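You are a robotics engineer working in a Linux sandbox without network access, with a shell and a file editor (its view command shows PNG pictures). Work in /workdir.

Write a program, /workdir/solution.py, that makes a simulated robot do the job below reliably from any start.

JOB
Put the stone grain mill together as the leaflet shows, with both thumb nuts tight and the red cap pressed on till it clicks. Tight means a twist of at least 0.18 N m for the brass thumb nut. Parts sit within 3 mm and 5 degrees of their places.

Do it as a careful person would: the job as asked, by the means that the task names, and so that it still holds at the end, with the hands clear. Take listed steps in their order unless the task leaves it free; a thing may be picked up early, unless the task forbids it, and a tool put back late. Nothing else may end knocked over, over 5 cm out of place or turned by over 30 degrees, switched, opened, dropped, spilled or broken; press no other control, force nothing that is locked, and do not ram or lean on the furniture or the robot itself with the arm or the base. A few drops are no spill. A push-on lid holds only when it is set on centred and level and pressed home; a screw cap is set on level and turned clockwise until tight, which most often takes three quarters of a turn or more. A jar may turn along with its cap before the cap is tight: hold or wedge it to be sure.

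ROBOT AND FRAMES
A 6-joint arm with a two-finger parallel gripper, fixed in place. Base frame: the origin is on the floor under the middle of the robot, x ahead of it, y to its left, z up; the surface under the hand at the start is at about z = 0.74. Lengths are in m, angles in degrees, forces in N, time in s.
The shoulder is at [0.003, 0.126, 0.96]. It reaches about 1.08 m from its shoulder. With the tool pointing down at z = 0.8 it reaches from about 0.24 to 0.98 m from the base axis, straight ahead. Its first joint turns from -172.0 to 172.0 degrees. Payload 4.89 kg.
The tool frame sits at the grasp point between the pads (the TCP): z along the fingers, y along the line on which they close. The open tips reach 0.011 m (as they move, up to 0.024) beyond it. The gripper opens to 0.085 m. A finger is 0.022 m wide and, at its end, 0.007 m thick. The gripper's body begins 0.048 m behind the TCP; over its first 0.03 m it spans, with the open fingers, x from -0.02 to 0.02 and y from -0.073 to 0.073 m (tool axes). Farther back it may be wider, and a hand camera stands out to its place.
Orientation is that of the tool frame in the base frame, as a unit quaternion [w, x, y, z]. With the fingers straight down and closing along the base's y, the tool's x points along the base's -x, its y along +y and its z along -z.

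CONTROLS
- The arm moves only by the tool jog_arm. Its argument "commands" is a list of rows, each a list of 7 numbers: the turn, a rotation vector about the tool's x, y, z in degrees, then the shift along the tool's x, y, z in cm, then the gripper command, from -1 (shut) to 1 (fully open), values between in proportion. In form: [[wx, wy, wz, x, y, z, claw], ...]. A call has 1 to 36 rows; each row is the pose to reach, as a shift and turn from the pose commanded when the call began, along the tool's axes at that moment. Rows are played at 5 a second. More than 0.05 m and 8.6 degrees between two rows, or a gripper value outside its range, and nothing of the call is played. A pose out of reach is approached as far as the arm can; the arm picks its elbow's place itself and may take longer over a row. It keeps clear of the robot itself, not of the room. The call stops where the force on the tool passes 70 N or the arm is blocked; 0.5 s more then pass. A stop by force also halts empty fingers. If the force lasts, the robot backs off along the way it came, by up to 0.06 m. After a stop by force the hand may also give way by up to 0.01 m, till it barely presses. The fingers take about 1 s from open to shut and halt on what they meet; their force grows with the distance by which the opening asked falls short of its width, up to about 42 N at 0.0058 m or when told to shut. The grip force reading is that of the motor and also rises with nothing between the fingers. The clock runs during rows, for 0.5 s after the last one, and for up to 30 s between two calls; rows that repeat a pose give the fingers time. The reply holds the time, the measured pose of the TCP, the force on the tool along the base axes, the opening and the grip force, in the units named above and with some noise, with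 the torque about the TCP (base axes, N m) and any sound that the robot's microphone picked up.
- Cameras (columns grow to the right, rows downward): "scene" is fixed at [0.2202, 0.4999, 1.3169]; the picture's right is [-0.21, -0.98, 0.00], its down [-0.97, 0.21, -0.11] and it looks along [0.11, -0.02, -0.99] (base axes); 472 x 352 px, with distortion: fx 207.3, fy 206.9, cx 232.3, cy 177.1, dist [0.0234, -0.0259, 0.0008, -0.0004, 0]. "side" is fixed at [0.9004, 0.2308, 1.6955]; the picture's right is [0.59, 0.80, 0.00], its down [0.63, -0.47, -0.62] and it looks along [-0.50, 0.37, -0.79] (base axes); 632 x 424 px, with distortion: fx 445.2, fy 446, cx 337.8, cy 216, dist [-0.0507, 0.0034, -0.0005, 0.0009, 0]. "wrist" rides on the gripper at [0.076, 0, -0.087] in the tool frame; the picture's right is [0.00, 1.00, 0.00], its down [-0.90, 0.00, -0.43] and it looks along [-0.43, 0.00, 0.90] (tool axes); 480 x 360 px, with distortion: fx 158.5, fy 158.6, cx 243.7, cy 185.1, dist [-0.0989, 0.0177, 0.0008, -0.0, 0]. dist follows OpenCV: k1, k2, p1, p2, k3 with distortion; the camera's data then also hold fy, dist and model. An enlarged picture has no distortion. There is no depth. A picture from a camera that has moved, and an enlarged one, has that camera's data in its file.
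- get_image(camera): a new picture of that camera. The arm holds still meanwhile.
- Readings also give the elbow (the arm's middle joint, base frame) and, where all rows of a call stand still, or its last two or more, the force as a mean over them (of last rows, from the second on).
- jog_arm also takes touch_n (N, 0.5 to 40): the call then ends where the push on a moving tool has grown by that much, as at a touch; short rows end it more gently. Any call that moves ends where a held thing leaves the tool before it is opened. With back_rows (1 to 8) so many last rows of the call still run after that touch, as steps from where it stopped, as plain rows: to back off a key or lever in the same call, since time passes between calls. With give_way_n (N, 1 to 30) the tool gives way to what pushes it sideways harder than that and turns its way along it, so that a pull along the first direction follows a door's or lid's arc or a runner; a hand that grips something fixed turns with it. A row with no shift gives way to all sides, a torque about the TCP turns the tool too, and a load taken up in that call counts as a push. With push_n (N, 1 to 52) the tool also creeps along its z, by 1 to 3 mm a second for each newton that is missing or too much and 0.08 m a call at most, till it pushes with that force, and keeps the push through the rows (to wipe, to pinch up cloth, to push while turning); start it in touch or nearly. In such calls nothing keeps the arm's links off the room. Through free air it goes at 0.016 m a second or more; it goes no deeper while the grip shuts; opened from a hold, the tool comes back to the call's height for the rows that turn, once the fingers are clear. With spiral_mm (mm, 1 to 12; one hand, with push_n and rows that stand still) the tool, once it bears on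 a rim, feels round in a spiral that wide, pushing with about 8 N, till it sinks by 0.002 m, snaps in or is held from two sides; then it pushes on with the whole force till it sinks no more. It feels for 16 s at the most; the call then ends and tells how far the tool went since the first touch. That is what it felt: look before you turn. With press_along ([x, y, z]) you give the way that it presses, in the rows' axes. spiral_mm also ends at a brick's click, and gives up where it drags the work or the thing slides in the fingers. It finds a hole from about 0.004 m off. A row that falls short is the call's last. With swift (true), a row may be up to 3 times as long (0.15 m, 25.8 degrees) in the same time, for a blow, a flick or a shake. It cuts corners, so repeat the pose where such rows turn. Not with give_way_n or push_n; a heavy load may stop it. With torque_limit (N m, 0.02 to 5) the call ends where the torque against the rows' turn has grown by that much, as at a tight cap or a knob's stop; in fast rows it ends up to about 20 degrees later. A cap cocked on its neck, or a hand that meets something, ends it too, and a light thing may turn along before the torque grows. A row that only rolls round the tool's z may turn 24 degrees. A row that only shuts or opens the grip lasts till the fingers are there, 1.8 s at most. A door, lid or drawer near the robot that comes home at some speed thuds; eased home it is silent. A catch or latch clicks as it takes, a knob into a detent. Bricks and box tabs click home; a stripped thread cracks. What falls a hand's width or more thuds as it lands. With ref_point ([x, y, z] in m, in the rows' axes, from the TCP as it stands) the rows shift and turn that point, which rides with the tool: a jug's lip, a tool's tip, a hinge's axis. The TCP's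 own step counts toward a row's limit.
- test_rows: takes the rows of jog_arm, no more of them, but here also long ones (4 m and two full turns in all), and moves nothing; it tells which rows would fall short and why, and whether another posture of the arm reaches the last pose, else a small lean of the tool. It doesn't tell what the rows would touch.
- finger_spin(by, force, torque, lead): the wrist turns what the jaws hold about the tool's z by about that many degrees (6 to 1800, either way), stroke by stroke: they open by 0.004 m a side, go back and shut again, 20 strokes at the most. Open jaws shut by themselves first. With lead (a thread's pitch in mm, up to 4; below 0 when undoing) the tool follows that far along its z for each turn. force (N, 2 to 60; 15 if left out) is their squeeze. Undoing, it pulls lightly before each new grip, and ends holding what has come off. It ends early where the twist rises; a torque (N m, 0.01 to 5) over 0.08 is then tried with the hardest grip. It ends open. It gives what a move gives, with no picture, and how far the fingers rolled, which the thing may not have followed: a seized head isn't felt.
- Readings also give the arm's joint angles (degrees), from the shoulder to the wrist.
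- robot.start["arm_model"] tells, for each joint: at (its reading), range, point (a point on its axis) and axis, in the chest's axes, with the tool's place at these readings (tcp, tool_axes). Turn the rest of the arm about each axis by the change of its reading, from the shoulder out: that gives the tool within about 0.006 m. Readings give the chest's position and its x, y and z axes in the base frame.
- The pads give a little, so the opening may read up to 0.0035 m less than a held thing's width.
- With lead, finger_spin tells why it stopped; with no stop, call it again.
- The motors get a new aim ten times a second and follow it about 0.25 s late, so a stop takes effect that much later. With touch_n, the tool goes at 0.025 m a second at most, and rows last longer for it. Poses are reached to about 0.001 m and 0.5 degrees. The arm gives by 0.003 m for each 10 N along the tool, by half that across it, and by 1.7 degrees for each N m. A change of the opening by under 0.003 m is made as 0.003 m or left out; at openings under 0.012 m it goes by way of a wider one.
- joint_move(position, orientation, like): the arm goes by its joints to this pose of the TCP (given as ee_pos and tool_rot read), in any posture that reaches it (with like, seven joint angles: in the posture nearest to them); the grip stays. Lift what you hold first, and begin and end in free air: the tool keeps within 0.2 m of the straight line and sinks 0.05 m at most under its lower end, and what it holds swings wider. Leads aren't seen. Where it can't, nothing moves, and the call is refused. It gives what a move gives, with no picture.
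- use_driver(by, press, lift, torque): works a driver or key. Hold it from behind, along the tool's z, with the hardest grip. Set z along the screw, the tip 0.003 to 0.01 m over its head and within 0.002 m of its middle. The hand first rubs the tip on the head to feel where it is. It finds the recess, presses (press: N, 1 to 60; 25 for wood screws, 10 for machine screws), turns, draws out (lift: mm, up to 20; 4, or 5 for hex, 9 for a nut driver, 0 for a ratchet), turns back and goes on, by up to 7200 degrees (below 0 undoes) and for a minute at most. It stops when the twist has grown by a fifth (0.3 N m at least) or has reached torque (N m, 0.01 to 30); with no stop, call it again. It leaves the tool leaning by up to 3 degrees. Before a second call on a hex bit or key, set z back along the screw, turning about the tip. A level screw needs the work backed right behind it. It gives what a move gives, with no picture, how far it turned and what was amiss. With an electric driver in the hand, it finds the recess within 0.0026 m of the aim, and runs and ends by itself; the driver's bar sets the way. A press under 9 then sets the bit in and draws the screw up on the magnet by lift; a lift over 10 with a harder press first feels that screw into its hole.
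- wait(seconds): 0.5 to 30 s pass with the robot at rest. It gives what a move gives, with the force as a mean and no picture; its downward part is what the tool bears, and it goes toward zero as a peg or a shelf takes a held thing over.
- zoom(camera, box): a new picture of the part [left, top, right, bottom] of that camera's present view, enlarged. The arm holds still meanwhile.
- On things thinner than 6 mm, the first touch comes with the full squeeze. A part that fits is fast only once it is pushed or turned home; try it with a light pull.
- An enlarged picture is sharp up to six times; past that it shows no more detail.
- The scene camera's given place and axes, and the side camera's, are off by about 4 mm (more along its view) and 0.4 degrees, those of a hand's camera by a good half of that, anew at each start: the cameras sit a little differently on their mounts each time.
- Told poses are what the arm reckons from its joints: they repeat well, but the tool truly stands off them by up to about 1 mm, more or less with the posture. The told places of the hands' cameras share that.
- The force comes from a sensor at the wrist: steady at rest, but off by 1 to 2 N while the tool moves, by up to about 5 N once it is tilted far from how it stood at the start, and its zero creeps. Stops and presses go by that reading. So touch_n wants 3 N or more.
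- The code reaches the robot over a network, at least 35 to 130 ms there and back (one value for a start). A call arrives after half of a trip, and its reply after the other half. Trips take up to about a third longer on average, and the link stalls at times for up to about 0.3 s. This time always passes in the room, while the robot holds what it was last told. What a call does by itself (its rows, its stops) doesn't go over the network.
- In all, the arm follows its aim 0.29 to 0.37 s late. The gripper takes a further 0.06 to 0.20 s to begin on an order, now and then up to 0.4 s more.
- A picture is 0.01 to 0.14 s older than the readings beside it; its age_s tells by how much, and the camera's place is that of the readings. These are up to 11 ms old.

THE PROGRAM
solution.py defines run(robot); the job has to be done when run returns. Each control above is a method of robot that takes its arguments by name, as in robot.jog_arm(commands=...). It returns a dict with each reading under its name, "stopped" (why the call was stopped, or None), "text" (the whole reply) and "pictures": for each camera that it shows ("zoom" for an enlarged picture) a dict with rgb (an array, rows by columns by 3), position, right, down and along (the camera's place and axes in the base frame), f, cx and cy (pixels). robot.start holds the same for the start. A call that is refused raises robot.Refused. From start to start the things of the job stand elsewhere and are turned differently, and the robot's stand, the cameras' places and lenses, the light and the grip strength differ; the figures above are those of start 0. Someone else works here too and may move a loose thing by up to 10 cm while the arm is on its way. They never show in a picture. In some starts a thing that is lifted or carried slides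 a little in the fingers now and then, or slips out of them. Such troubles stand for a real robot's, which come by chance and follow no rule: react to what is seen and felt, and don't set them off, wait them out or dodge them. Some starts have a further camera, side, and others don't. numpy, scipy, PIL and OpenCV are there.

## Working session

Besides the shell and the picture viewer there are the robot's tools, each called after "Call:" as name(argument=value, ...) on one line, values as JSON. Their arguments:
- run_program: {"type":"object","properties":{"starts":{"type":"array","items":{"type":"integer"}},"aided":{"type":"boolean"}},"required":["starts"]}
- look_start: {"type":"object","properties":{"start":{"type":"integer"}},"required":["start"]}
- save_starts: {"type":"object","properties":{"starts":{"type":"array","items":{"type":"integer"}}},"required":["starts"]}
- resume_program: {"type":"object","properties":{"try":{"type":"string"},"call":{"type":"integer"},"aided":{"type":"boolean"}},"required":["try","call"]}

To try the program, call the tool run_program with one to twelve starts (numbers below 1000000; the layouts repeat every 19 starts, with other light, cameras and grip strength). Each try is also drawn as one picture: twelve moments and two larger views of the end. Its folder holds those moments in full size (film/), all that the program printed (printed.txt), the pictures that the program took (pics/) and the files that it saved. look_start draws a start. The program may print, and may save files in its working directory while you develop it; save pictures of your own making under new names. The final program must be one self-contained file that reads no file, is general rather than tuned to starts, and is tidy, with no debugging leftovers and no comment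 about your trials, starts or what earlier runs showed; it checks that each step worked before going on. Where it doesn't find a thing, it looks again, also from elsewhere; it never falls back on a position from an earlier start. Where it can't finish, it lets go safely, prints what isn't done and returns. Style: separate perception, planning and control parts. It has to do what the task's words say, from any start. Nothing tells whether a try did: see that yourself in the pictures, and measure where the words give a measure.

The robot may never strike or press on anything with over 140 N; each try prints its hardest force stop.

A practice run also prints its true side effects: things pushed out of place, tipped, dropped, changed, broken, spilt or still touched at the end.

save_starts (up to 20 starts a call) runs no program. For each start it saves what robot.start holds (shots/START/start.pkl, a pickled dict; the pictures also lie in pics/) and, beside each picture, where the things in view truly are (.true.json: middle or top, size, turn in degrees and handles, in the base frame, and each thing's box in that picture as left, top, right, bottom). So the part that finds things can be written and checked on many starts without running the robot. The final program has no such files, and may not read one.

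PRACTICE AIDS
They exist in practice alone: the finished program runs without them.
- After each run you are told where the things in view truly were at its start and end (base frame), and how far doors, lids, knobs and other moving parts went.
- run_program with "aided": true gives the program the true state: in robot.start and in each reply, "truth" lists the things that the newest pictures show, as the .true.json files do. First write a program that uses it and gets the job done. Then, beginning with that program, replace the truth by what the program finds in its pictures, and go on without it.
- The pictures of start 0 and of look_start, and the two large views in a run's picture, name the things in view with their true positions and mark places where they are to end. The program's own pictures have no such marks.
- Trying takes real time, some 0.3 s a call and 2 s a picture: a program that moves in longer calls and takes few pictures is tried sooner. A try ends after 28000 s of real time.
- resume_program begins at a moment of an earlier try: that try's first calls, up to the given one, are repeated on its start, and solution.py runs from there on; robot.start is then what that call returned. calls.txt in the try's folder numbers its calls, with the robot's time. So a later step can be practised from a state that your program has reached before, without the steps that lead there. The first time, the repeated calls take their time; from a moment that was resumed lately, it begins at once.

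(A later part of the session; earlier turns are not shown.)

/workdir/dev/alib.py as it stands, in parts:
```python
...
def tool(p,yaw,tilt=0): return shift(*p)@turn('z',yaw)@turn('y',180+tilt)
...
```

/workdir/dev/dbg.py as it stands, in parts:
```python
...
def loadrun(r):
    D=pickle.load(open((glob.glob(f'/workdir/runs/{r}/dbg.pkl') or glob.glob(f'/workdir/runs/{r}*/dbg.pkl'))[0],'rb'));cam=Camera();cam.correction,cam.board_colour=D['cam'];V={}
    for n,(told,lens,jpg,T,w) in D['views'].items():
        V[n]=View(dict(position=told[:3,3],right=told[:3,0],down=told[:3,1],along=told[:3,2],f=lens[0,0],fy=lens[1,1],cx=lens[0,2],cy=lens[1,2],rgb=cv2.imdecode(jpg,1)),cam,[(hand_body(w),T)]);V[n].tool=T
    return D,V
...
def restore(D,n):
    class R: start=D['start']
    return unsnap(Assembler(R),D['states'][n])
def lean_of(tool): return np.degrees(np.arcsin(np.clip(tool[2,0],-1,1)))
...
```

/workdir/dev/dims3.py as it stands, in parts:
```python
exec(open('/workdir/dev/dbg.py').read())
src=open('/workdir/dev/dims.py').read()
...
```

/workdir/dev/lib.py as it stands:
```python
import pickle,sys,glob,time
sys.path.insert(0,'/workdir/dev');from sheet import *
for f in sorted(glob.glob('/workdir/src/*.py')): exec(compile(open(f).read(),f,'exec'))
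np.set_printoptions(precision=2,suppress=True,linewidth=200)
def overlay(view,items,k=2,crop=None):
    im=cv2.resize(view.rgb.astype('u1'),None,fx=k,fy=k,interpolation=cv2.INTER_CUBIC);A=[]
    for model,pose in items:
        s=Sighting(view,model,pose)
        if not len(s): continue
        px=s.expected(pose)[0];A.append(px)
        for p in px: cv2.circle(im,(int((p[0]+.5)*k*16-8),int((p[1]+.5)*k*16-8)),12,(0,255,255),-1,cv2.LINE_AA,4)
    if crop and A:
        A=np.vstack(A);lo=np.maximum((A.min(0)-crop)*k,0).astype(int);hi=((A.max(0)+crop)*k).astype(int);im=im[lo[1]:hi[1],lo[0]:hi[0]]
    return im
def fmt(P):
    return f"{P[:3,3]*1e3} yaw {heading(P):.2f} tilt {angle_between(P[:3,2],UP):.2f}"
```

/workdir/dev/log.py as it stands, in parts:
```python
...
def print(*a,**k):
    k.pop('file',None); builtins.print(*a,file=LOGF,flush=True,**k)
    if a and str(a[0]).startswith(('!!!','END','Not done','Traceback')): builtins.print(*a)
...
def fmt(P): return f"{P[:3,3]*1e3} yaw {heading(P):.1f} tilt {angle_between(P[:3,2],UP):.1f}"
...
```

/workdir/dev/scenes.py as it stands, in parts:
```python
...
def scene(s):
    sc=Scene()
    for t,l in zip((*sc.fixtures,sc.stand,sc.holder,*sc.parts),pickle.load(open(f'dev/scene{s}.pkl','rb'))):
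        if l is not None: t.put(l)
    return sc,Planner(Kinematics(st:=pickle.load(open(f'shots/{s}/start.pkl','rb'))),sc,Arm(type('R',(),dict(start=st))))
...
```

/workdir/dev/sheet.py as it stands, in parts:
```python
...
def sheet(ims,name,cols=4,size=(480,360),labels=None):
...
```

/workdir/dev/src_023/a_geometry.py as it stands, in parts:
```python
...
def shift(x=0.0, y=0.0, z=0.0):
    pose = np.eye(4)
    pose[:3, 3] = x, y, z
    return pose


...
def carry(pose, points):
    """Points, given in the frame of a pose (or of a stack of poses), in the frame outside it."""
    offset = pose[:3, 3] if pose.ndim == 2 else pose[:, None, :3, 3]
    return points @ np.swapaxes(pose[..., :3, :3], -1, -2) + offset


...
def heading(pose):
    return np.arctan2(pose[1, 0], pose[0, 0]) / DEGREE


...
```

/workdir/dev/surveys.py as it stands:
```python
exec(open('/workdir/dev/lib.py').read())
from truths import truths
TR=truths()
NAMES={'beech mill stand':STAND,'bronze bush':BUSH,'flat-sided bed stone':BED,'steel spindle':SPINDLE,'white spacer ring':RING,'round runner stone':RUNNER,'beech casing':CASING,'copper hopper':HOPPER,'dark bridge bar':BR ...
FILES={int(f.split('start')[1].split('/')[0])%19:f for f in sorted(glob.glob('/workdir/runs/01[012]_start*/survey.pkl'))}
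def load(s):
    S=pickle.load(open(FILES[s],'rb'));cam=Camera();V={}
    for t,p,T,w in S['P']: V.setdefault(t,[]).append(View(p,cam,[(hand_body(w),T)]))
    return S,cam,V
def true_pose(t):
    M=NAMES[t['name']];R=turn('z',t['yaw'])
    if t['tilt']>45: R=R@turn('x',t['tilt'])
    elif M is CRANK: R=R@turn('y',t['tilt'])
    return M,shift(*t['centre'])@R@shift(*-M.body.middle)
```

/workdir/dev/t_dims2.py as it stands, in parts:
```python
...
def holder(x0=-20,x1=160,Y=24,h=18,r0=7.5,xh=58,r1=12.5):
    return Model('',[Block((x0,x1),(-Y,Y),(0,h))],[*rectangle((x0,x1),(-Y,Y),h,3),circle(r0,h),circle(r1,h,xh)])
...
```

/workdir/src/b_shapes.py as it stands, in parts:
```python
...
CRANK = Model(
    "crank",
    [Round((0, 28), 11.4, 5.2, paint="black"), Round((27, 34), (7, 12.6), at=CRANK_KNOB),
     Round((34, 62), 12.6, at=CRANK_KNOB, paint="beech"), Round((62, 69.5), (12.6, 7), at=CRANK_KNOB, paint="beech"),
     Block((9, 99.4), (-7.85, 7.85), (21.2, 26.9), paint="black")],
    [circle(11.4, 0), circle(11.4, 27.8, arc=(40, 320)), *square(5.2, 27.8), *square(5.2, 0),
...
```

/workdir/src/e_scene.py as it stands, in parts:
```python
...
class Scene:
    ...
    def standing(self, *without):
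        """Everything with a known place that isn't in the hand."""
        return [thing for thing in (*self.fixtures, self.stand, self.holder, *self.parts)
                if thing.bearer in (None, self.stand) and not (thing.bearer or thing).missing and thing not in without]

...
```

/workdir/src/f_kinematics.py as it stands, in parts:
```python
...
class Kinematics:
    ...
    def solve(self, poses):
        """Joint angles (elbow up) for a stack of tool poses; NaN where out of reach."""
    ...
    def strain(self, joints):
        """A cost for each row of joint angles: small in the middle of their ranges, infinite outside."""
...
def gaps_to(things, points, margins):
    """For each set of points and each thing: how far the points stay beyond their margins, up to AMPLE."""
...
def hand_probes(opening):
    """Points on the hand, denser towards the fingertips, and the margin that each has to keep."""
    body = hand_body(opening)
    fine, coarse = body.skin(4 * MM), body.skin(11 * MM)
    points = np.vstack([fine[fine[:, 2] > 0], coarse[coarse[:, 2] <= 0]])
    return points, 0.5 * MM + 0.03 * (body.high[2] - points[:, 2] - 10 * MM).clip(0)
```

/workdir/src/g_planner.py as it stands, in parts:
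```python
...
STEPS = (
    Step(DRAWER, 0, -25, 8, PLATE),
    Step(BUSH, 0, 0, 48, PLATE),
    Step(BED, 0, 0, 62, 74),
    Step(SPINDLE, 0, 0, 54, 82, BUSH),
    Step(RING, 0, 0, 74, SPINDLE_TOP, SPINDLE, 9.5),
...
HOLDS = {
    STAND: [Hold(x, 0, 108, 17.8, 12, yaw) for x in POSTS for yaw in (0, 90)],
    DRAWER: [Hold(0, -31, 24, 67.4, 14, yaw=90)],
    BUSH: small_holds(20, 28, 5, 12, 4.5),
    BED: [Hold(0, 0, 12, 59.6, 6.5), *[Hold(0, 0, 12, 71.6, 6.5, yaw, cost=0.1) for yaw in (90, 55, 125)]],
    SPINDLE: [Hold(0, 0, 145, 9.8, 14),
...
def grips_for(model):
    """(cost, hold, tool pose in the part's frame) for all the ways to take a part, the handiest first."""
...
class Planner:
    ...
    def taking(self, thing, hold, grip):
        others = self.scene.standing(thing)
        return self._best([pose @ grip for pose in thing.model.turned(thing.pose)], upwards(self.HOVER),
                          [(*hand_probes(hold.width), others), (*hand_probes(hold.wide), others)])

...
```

View /workdir/m1.png

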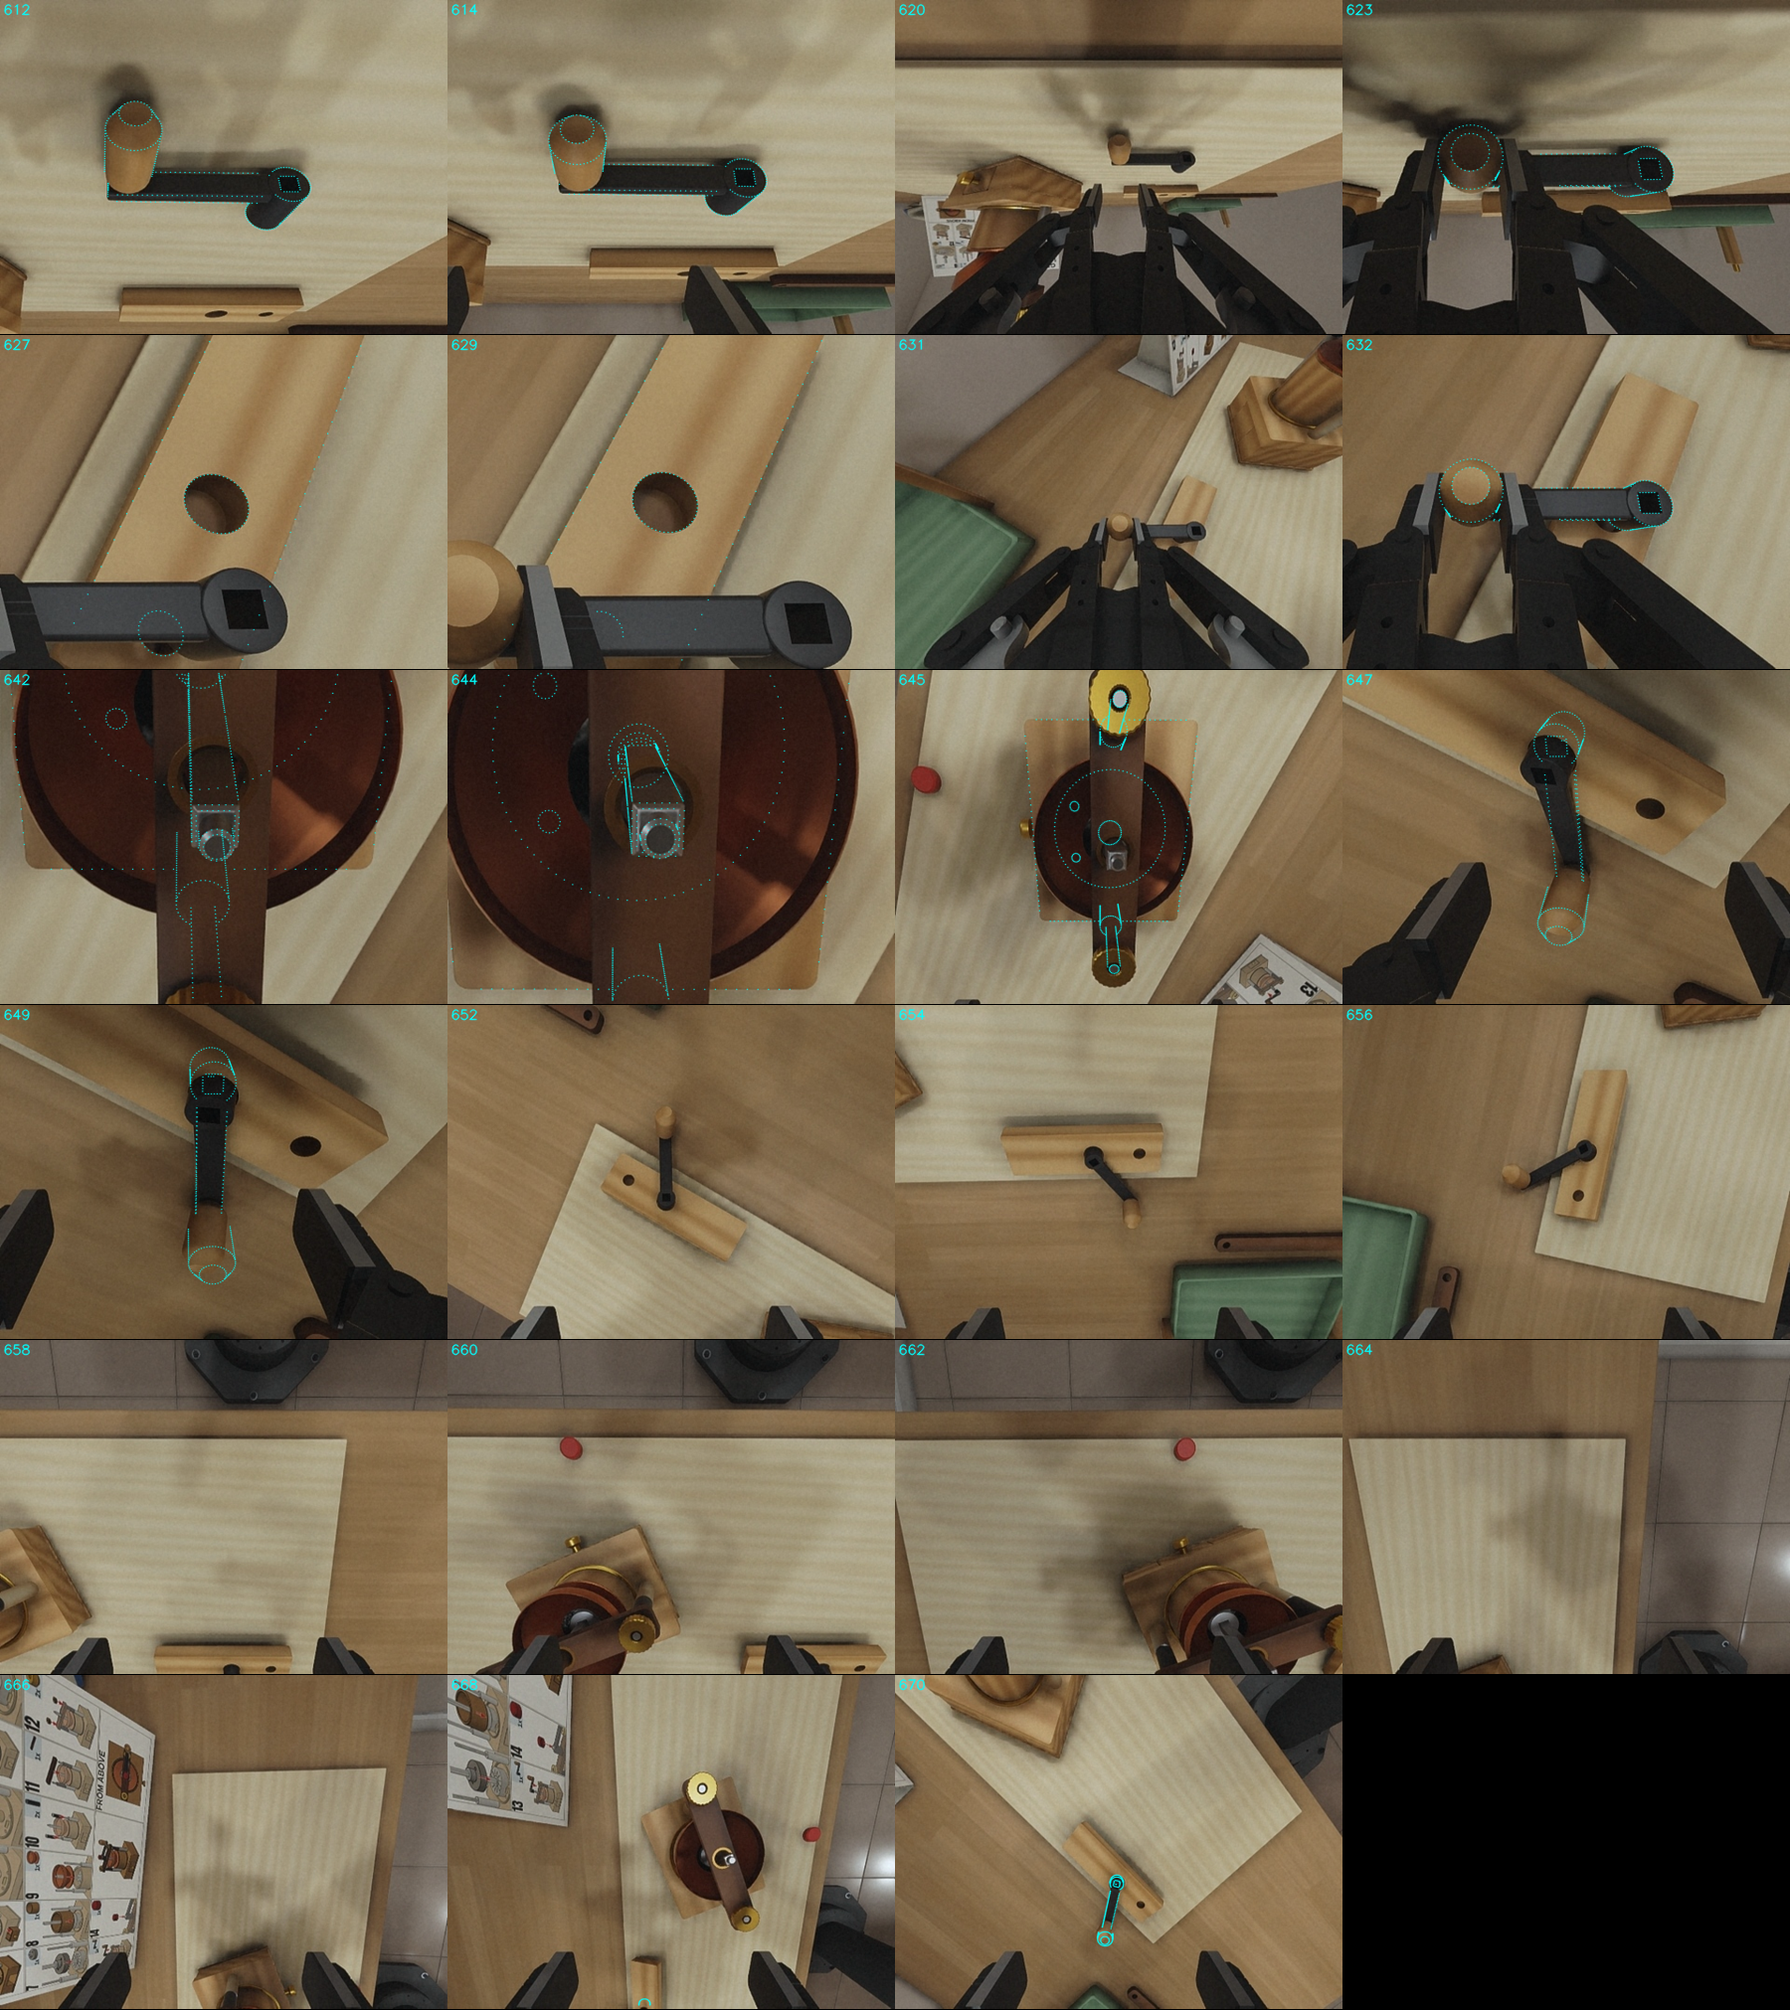

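```bash
cd /workdir; cat dev/unsnap.py dev/t_fetch.py dev/scenes.py; python3 dev/dbg.py 026_start70 1-22; grep -i crank all_truth.txt | head -30; ls shots
```

```text
def unsnap(w,S):
    sc=w.scene
    w.arm.reading,w.arm.aim,w.arm.opening=S['reading'],S['aim'],S['opening'];sc.camera.correction,sc.camera.board_colour=S['cam']
    for t,(l,b,m,*tu) in zip((*sc.fixtures,sc.stand,sc.holder,*sc.parts),S['things']):
        t.local,t.bearer,t.missing,t.tumbled=l,{'stand':sc.stand,'arm':w.arm,None:None}[b],m,any(tu)
        if b=='arm':
            w.held,w.hold=t,HOLDS[t.model][S['hold']]; w.grip=Grip(t,w.arm.pose,w.hold.width)
            w.grip.pinch,w.grip.seen,w.grip.edges=S.get('grip') or (S['pinch'],S['seen'],0)
    w.placed={STEPS[k]:sc.parts[v] for k,v in S.get('placed',{}).items()};w.arm.loaded=w.held is not None
    w.fast={STEPS[k] for k in S.get('fast',[])}
    return w
exec(open('/workdir/dev/scenes.py').read())
def fetch_sim(sc,pl,st,o):
    n=st.model.name.split()[0 if st.model in (BED,RUNNER) else -1][:4]
    for _ in range(8):
        seat=pl.seat(st);things=[t for t in sc.loose if t.model is st.model]
        tr,thing=min([(pl.transfer(t,seat),t) for t in things],key=lambda o:o[0].cost if o[0] else np.inf)
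        if tr and not tr.blockers: o.append(n+' %.1f/%.0f'%(tr.cost,lean_of(tr.give))+'h%d'%HOLDS[thing.model].index(tr.hold)*(tr.hold is not HOLDS[thing.model][0]));return thing
        t1=time.time();mv=pl.detour(tr.blockers[0]) if tr else pl.detour(thing,seat)
        if mv is None: o.append(n+' STUCK(%.0fs)'%(time.time()-t1));return things[0]
        thing,w=mv;t2=pl.transfer(thing,w);P=t2.give@inv(t2.take)@t2.pose
        o.append('[park %s hold%d lean %.0f cost %.1f moved %.0f z %.0f tilt %.0f %.0fs]'%(thing.model.name,HOLDS[thing.model].index(t2.hold),lean_of(t2.take),t2.cost,norm(P[:2,3]-thing.pose[:2,3])*1e3,(P[2,3]-sc.ground)*1e3,angle_between(P[:3,2],UP),time.time()-t1));thing.put(P)
    o.append('LOOP');return things[0]
def sim(s,only=None):
    sc,pl=scene(s);o=[];t0=time.time()
    if not pl.stand_suits(sc.stand.pose):
        g=pl.stand_goal();o.append('stand '+(str(step_between(sc.stand.pose,g)[[0,1,5]]*[1e3,1e3,57.3]) if g is not None else 'STUCK'))
        if g is not None: sc.stand.put(g)
    for st in STEPS:
        thing=fetch_sim(sc,pl,st,o) if not only or st.model in only else [t for t in sc.loose if t.model is st.model][0]
        thing.put(sc.stand.pose@st.place,sc.stand)
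    print(s,'%.0fs'%(time.time()-t0),', '.join(o),flush=True)
if __name__=='__main__' and 't_fetch' in sys.argv[0]:
    for s in map(int,sys.argv[1:]): sim(s)
exec(open('/workdir/dev/surveys.py').read())
def scene(s):
    sc=Scene()
    for t,l in zip((*sc.fixtures,sc.stand,sc.holder,*sc.parts),pickle.load(open(f'dev/scene{s}.pkl','rb'))):
        if l is not None: t.put(l)
    return sc,Planner(Kinematics(st:=pickle.load(open(f'shots/{s}/start.pkl','rb'))),sc,Arm(type('R',(),dict(start=st))))
def lean_of(tool): return np.degrees(np.arcsin(np.clip(tool[2,0],-1,1)))
    black crank [0.094, 0.62, 0.789] [0.113, 0.026, 0.07] 0.0 3 [0.752, 0.826] {}
    black crank [0.194, 0.72, 0.789] [0.113, 0.026, 0.07] 0.0 3 [0.752, 0.826] {}
    black crank [0.12, 0.618, 0.787] [0.113, 0.026, 0.07] -74.0 0 [0.752, 0.822] {}
    black crank [0.094, 0.77, 0.789] [0.113, 0.026, 0.07] 0.0 3 [0.752, 0.826] {}
    black crank [0.471, 0.565, 0.764] [0.113, 0.026, 0.07] 45.0 87 [0.749, 0.78] {}
    black crank [0.269, 0.432, 0.764] [0.113, 0.026, 0.07] -97.0 87 [0.749, 0.78] {}
    black crank [0.329, 0.573, 0.787] [0.113, 0.026, 0.07] 95.0 0 [0.752, 0.822] {}
    black crank [0.094, 0.57, 0.789] [0.113, 0.026, 0.07] 0.0 3 [0.752, 0.826] {}
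    black crank [0.187, 0.634, 0.764] [0.113, 0.026, 0.07] 102.0 87 [0.749, 0.78] {}
    black crank [0.144, 0.77, 0.789] [0.113, 0.026, 0.07] 0.0 3 [0.752, 0.826] {}
    black crank [0.244, 0.77, 0.789] [0.113, 0.026, 0.07] 0.0 3 [0.752, 0.826] {}
    black crank [0.425, 0.526, 0.764] [0.113, 0.026, 0.07] -167.0 87 [0.749, 0.78] {}
    black crank [0.169, 0.62, 0.764] [0.113, 0.026, 0.07] -94.0 87 [0.749, 0.78] {}
    black crank [0.144, 0.666, 0.758] [0.113, 0.026, 0.07] -9.0 87 [0.737, 0.78] {}
    black crank [0.094, 0.72, 0.789] [0.113, 0.026, 0.07] 0.0 3 [0.752, 0.826] {}
    black crank [0.159, 0.676, 0.787] [0.113, 0.026, 0.07] -92.0 0 [0.752, 0.821] {}
    black crank [0.144, 0.67, 0.789] [0.113, 0.026, 0.07] 0.0 3 [0.752, 0.826] {}
    black crank [0.094, 0.72, 0.789] [0.113, 0.026, 0.07] 0.0 3 [0.752, 0.826] {}
    black crank [0.259, 0.731, 0.764] [0.113, 0.026, 0.07] 132.0 87 [0.749, 0.78] {}
0
1
10
11
12
13
14
15
16
17
18
2
3
4
5
6
7
8
9
```

View /workdir/m1.png

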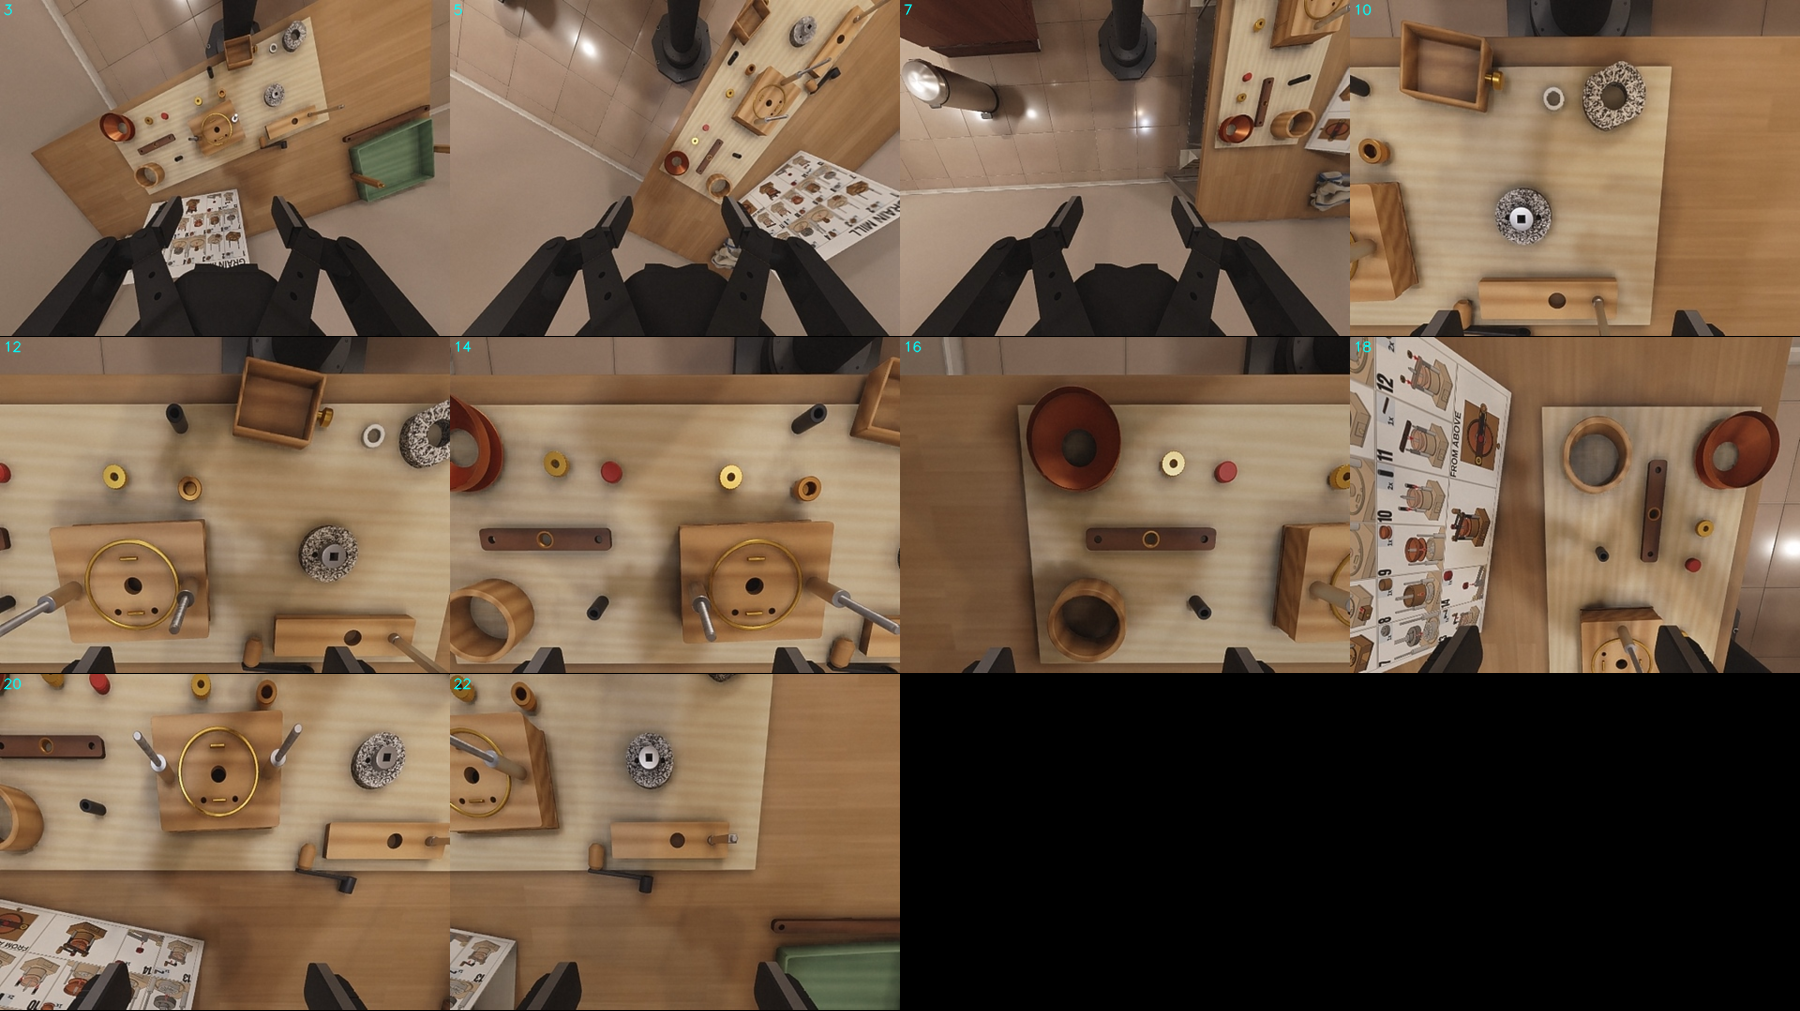

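```bash
cd /workdir; cat > /tmp/a.py <<'E'
exec(open('/workdir/dev/dbg.py').read())
D,V=loadrun('026_start70');print([k for k in D['states']][-12:])
w=restore(D,'end');sc,pl=w.scene,w.planner
c=sc.parts[-2];print(fmt(c.pose),c.middle,sc.ground,c.tumbled, inv(sc.board.pose)@c.pose)
exec(open('/workdir/dev/scenes.py').read().split('\n',1)[1])
s2,p2=scene(13);c2=s2.parts[-2];print(fmt(c2.pose),c2.middle,s2.ground,inv(s2.board.pose)@c2.pose)
for P,C in ((pl,c),(p2,c2)):
  print([(HOLDS[CRANK].index(h),round(lean_of(r.tool)),round(r.cost,1),round(r.tool[2,1],2)) for _,h,g in grips_for(CRANK) for r in [P.taking(C,h,g)] if r.tool is not None])
print(sc.holder.pose)
E
python3 /tmp/a.py; python3 dev/t_fetch.py 13
```

```text
[516, 522, 537, 588, 589, 590, 591, 592, 593, 594, 595, 'end']
[106.64 705.81 745.03] yaw -8.94 tilt 87.05 [0.14 0.66 0.76] 0.7522540741356155 False [[ 0.97 -0.18 -0.17 -0.22]
 [-0.15  0.08 -0.98  0.21]
 [ 0.19  0.98  0.05 -0.01]
 [ 0.    0.    0.    1.  ]]
[105.28 706.94 752.23] yaw -9.22 tilt 87.37 [0.14 0.67 0.76] 0.7517535796342584 [[ 0.98 -0.11 -0.17 -0.22]
 [-0.16  0.07 -0.99  0.21]
 [ 0.12  0.99  0.05  0.  ]
 [ 0.    0.    0.    1.  ]]
[]
[(3, -7, np.float64(0.8), np.float64(-0.05)), (3, 7, np.float64(0.9), np.float64(0.05)), (5, 1, np.float64(0.7), np.float64(-0.05)), (3, 1, np.float64(0.6), np.float64(-0.05)), (3, 15, np.float64(0.8), np.float64(0.05)), (5, -1, np.float64(0.8), np.float64(0.05)), (5, 9, np.float64(0.7), np.float64(-0.05)), (3, -15, np.float64(0.7), np.float64(-0.05)), (3, -1, np.float64(0.7), np.float64(0.05)), (3, 9, np.float64(0.6), np.float64(-0.05)), (3, 23, np.float64(0.8), np.float64(0.05)), (5, 18, np.float64(0.8), np.float64(-0.05)), (3, 18, np.float64(0.6), np.float64(-0.05)), (3, 32, np.float64(0.8), np.float64(0.05)), (5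, -9, np.float64(0.8), np.float64(0.05)), (5, 25, np.float64(1.0), np.float64(-0.05)), (3, -23, np.float64(0.7), np.float64(-0.05)), (3, -9, np.float64(0.7), np.float64(0.05)), (3, 25, np.float64(0.7), np.float64(-0.05)), (3, 39, np.float64(3.2), np.float64(0.05)), (3, 33, np.float64(0.8), np.float64(-0.05)), (5, -18, np.float64(0.8), np.float64(0.05)), (3, -32, np.float64(0.8), np.float64(-0.05)), (3, -18, np.float64(0.7), np.float64(0.05)), (3, -45, np.float64(3.7), np.float64(-0.05)), (3, -31, np.float64(0.9), np.float64(0.05))]
[[ 1.   -0.    0.   -0.01]
 [ 0.    1.    0.    0.62]
 [-0.   -0.    1.    0.75]
 [ 0.    0.    0.    1.  ]]
13 13s catc 0.7/-8, bush 0.5/0, bed 0.6/-0h3, spin 0.0/-0, ring 1.3/48, runn 0.6/32h2, casi 1.0/40, hopp 0.6/32, slee 0.2/0, slee 0.2/0, bar 0.3/0, nut 0.1/0, nut 0.2/0, [park crank hold3 lean 1 cost 1.0 moved 214 z 11 tilt 87 1s], cran 1.7/55h1, cap 0.2/-0
```

```bash
cd /workdir; for s in 57 67; do awk '/^do \[.white/{p=1} /^do \[.runner/{p=0} p' runs/026_start$s/log.txt | cut -c1-170; done; cat > /tmp/a.py <<'E'
exec(open('/workdir/dev/dbg.py').read())
for r,n in (('026_start57',239),('026_start67',302)):
    D,V=loadrun(r);w=restore(D,n);sc,pl=w.scene,w.planner
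    seat=pl.seat(STEPS[4]);grip=inv(w.held.local)
    tools=np.array([p@grip for p in seat.poses]);print(r,[round(t[2,1],2) for t in tools[:2]],len(tools))
    for t in tools:
        poses=np.array([shift(*o)@t for o in seat.way]);J=w.kinematics.solve(poses);c=w.kinematics.strain(J).max()
        if np.isfinite(c):
            th=sc.standing(w.held);pts,m=hand_probes(w.hold.loose);g=gaps_to(th,carry(poses,pts),m).min(0);pts,m=hand_probes(w.hold.width);g=np.minimum(g,gaps_to(th,carry(poses,pts),m).min(0))
            print(round(heading(t)),round(c,2),[(x.model.name,round(y*1e3,1)) for x,y in zip(th,g) if y<.005])
E
python3 /tmp/a.py
```

```text
do ['white ring'] #213 t=434
    see stand #220 e0.67 p0.63 s0.87 d[-0.27  0.36  0.28  0.   -0.06 -0.01]
    see spindle #220 e0.68 p0.87 s0.79 d[-0.05 -0.21 -0.8  -0.07  0.08  0.17]
pick ['white ring'] #220 t=451
    see white ring #225 e0.68 p0.57 s0.92 d[-0.02  0.02  0.67 -0.27  0.08 -0.89]
    see white ring #234 e0.49 p0.28 s0.80 d[-1.91  0.05 -8.44  0.37  3.78  0.05]
    improved white ring e0.53 p0.33 s0.90 d[-1.22  0.06 -1.67  0.55 16.49 -0.61]
    in hand  d [ 0.14  0.09  0.01  0.07 -0.28  0.05] true-believed [ 0.3  -0.21 -0.54] tilt 0/0.2
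  held white ring hold 0 w 24.4 lean 49 F [ 2.05  2.55 -2.23]
place ['white ring'] #235 t=486
    review stand e0.59 p0.56 s0.25
    see white ring #239 e0.47 p0.46 s0.89 d[-1.43 -0.07 -7.98 -0.53 -1.36  0.12]
    improved white ring e0.50 p0.52 s0.92 d[-1.3  -0.15 -1.3  -2.09 -9.75 -0.49]
    in hand SLID d [  8.25   1.04   2.21   3.79 -31.59  -0.65] true-believed [-3.69 -0.54  1.05] tilt 0/31.7
!!! SETBACK the white ring can't be brought to its place #239
do ['white ring'] #240 t=499
!!! SETBACK the white ring can't be brought to its place #240
do ['white ring'] #241 t=502
put_away [] #241 t=502
set_down [] #241 t=502
    review stand e0.74 p0.73 s0.22
    see white ring #245 e0.40 p0.15 s0.90 d[-2.03 -0.04 -7.52 -1.67 -2.06 -0.12]
    improved white ring e0.46 p0.14 s0.92 d[-2.91  0.26 -3.24  0.6  10.76  0.73]
    in hand  d [-0.05 -0.1   0.02 -0.15 -0.54 -0.37] true-believed [-4.03 -0.83  1.44] tilt 59/90.7
  trim err [-0.39  0.07 -0.23] [-0.08 -0.12 -0.05]
  LOWER white ring gap -2.3 in stand [149.86 -97.54   9.72] yaw 72.1 tilt 90.1 F [-0.22 -0.29  0.56]
    see stand #257 e0.64 p0.58 s0.79 d[ 0.09 -0.07  0.86  0.03  0.02 -0.06]
    see spindle #257 e0.66 p0.88 s0.78 d[ 0.02 -0.28  0.11  0.07 -0.04  0.62]
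pick ['white ring'] #257 t=536
    see white ring #262 e0.30 p0.33 s0.94 d[ 1.2  -0.36 -1.98 -1.07 -0.24  0.  ]
    improved white ring e0.40 p0.42 s0.93 d[-3.53  0.91 -5.99  1.83 16.94  3.28]
!!! SETBACK the white ring isn't where it was #262
do ['white ring'] #263 t=555
find_missing ['white ring'] #263
   white ring found [227.85 605.14   6.16] yaw 3.5 tilt 0.0 cpu 18 [([0.228, 0.605, 0.756], 0)]
    see stand #274 e0.67 p0.63 s0.86 d[ 0.06 -0.3   0.28 -0.   -0.01  0.  ]
    see spindle #274 e0.68 p0.87 s0.79 d[-0.15 -0.05  0.57 -0.01  0.03 -1.34]
pick ['white ring'] #274 t=595
    see white ring #279 e0.71 p0.21 s0.92 d[ 0.19  0.46 -0.42  0.06  0.15  9.08]
    review stand e0.68 p0.76 s0.81
    see white ring #288 e0.62 p0.05 s0.88 d[-0.79  0.13 -5.83 -1.4  -0.55 -0.98]
    in hand  d [ 0.27  0.15  0.04  0.5   0.18 -0.03] true-believed [0.26 0.04 1.29] tilt 0/0.4
  held white ring hold 0 w 24.1 lean 48 F [ 1.92  2.66 -2.51]
place ['white ring'] #289 t=631
    review stand e0.61 p0.60 s0.32
    see white ring #292 e0.55 p0.04 s0.89 d[-1.43 -0.05 -8.55 -0.95 -2.49 -0.44]
    in hand  d [ 0.06 -0.06  0.05 -0.11 -0.39  0.05] true-believed [ 0.08 -0.35  2.33] tilt 0/0.5
  trim err [-0.86 -0.48 -0.34] [ 0.07 -0.   -0.22]
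  LOWER white ring gap -1.9 in stand [ 0.42 -0.38 81.56] yaw -70.1 tilt 0.1 F [ 1.62  1.91 -1.41]
inspect ['white ring'] #301 t=663
    see stand #306 e0.69 p0.66 s0.52 d[-0.21 -0.51 -0.2  -0.02  0.02  0.1 ]
    see white ring #306 e0.85 p0.37 s0.76 d[ 0.05  0.06  0.22 -0.88  1.61  1.55]
  INSPECT white ring [-0.03  0.07  0.22  1.19  1.4  -0.58]
  TRUE white spacer ring [ 0.  0. 78.] foot 74 yaw -353.0 tilt 0 | stand [0.369, 0.494, 0.851] 177.0
do ['white ring'] #276 t=522
    see stand #282 e0.68 p0.69 s0.87 d[-0.14 -0.44  0.32 -0.05 -0.01 -0.07]
    see spindle #282 e0.69 p0.89 s0.78 d[ 0.29 -0.54 -0.38 -0.   -0.03 -0.79]
pick ['white ring'] #282 t=535
    see white ring #287 e0.70 p0.52 s0.92 d[-0.23  0.25  0.1  -0.11  0.03  0.2 ]
    see white ring #296 e0.56 p0.22 s0.87 d[-1.77 -0.22 -7.47 -0.12  1.67 -0.04]
    in hand  d [ 0.25 -0.03  0.02  0.12 -0.27  0.05] true-believed [ 0.19  0.25 -0.15] tilt 0/0.2
  held white ring hold 0 w 24.5 lean 48 F [-2.08 -2.08  0.94]
place ['white ring'] #297 t=571
    review stand e0.68 p0.63 s0.35
    see white ring #302 e0.49 p0.48 s0.89 d[-1.3  -0.18 -8.37 -0.57 -2.28  0.02]
    improved white ring e0.50 p0.51 s0.91 d[ -1.19  -0.01  -0.95   1.22 -16.81   0.2 ]
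    in hand SLID d [  4.22  -0.58   3.1   -0.66 -21.71  -0.47] true-believed [-1.75  0.53 -0.78] tilt 0/22.0
!!! SETBACK the white ring can't be brought to its place #302
do ['white ring'] #303 t=588
!!! SETBACK the white ring can't be brought to its place #303
do ['white ring'] #304 t=591
put_away [] #304 t=591
set_down [] #304 t=591
    see white ring #308 e0.52 p0.07 s0.91 d[-3.55  0.22 -6.62  1.17 -0.56  0.12]
    in hand  d [-0.38  0.4   0.04  0.15 -0.66  0.19] true-believed [-1.45 -0.06 -1.02] tilt 68/90.7
  trim err [ 0.07 -0.07 -0.06] [-0.12 -0.03 -0.24]
    #311 jog_ar [5] touch at[-102.19 -208.3    10.76] F=[-0.5  -0.95  3.96] T=[-0.03  0.06  0.  ] w=24.5 
  LOWER white ring gap -1.3 in stand [-102.19 -208.3    10.76] yaw -78.5 tilt 90.1 F [-0.5  -0.95  3.96]
    see stand #319 e0.66 p0.69 s0.87 d[-0.11  0.13  0.54 -0.04 -0.03 -0.02]
    see spindle #319 e0.73 p0.89 s0.77 d[ 0.01 -0.17 -0.15 -0.05  0.05  0.69]
pick ['white ring'] #319 t=620
    see white ring #324 e0.31 p0.35 s0.93 d[-2.03 -2.37 -4.68  2.03 -0.01 -0.01]
    improved white ring e0.39 p0.40 s0.93 d[-3.87  1.21 -4.41  5.18  9.93  5.72]
!!! SETBACK the white ring isn't where it was #324
do ['white ring'] #325 t=633
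find_missing ['white ring'] #325
   white ring found [361.42 506.02   6.32] yaw -3.4 tilt 0.0 cpu 18 [([0.361, 0.506, 0.756], 0)]
    see stand #336 e0.68 p0.69 s0.86 d[ 0.05 -0.06  0.68 -0.02 -0.02  0.02]
    see spindle #336 e0.69 p0.88 s0.78 d[ 0.07  0.08 -0.06  0.01 -0.04  0.79]
pick ['white ring'] #336 t=673
    see white ring #341 e0.70 p0.58 s0.92 d[-0.02 -0.3  -0.98 -0.    0.16 -5.  ]
    see white ring #350 e0.52 p0.41 s0.90 d[-1.44 -0.24 -8.67 -0.23 -1.94  0.05]
    in hand  d [ 0.03 -0.03  0.04  0.   -0.15 -0.  ] true-believed [0.26 0.18 1.69] tilt 0/0.2
  held white ring hold 0 w 24.8 lean 48 F [1.46 2.43 1.46]
place ['white ring'] #351 t=702
    review stand e0.64 p0.63 s0.30
    see white ring #354 e0.51 p0.40 s0.91 d[-0.78 -0.2  -7.63 -0.32 -7.   -1.59]
    in hand  d [ 0.03 -0.    0.04 -0.41 -0.23 -0.11] true-believed [ 0.77 -0.45  1.63] tilt 0/0.7
  trim err [-0.43 -0.31 -0.04] [-0.21 -0.05  0.11]
  LOWER white ring gap -2.8 in stand [ 0.04  0.63 80.66] yaw -79.3 tilt 0.0 F [0.96 2.43 2.2 ]
inspect ['white ring'] #363 t=734
    see stand #368 e0.72 p0.72 s0.56 d[-0.34  0.08  0.12  0.03  0.02  0.09]
    see white ring #368 e0.84 p0.36 s0.77 d[ 0.03  0.88 -0.08  1.29 -1.27  1.07]
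  INSPECT white ring [ 0.99  0.05 -0.08 -0.99 -1.52 -0.25]
  TRUE white spacer ring [ 0.9  1.1 78. ] foot 74 yaw 39.0 tilt 0 | stand [0.483, 0.697, 0.851] -7.0Traceback (most recent call last):
  File "/tmp/a.py", line 3, in <module>
    D,V=loadrun(r);w=restore(D,n);sc,pl=w.scene,w.planner
                     ~~~~~~~^^^^^
  File "<string>", line 11, in restore
KeyError: 239
```

```bash
cd /workdir; cat > /tmp/a.py <<'E'
exec(open('/workdir/dev/dbg.py').read())
ims=[]
for r,ns,s in (('026_start57',(234,239),235),('026_start57',(288,292),289),('026_start67',(296,302),297),('026_start61',(242,246),243),('026_start66',(724,728),725)):
    D,V=loadrun(r);w=restore(D,s)
    for n in ns:
        v=V[n];ims.append(overlay(v,[(w.held.model,v.tool@w.held.local)],k=3,crop=30))
sheet(ims,'/workdir/m1.png',cols=4,size=(450,400))
E
python3 /tmp/a.py
```

```text
(no output)
```

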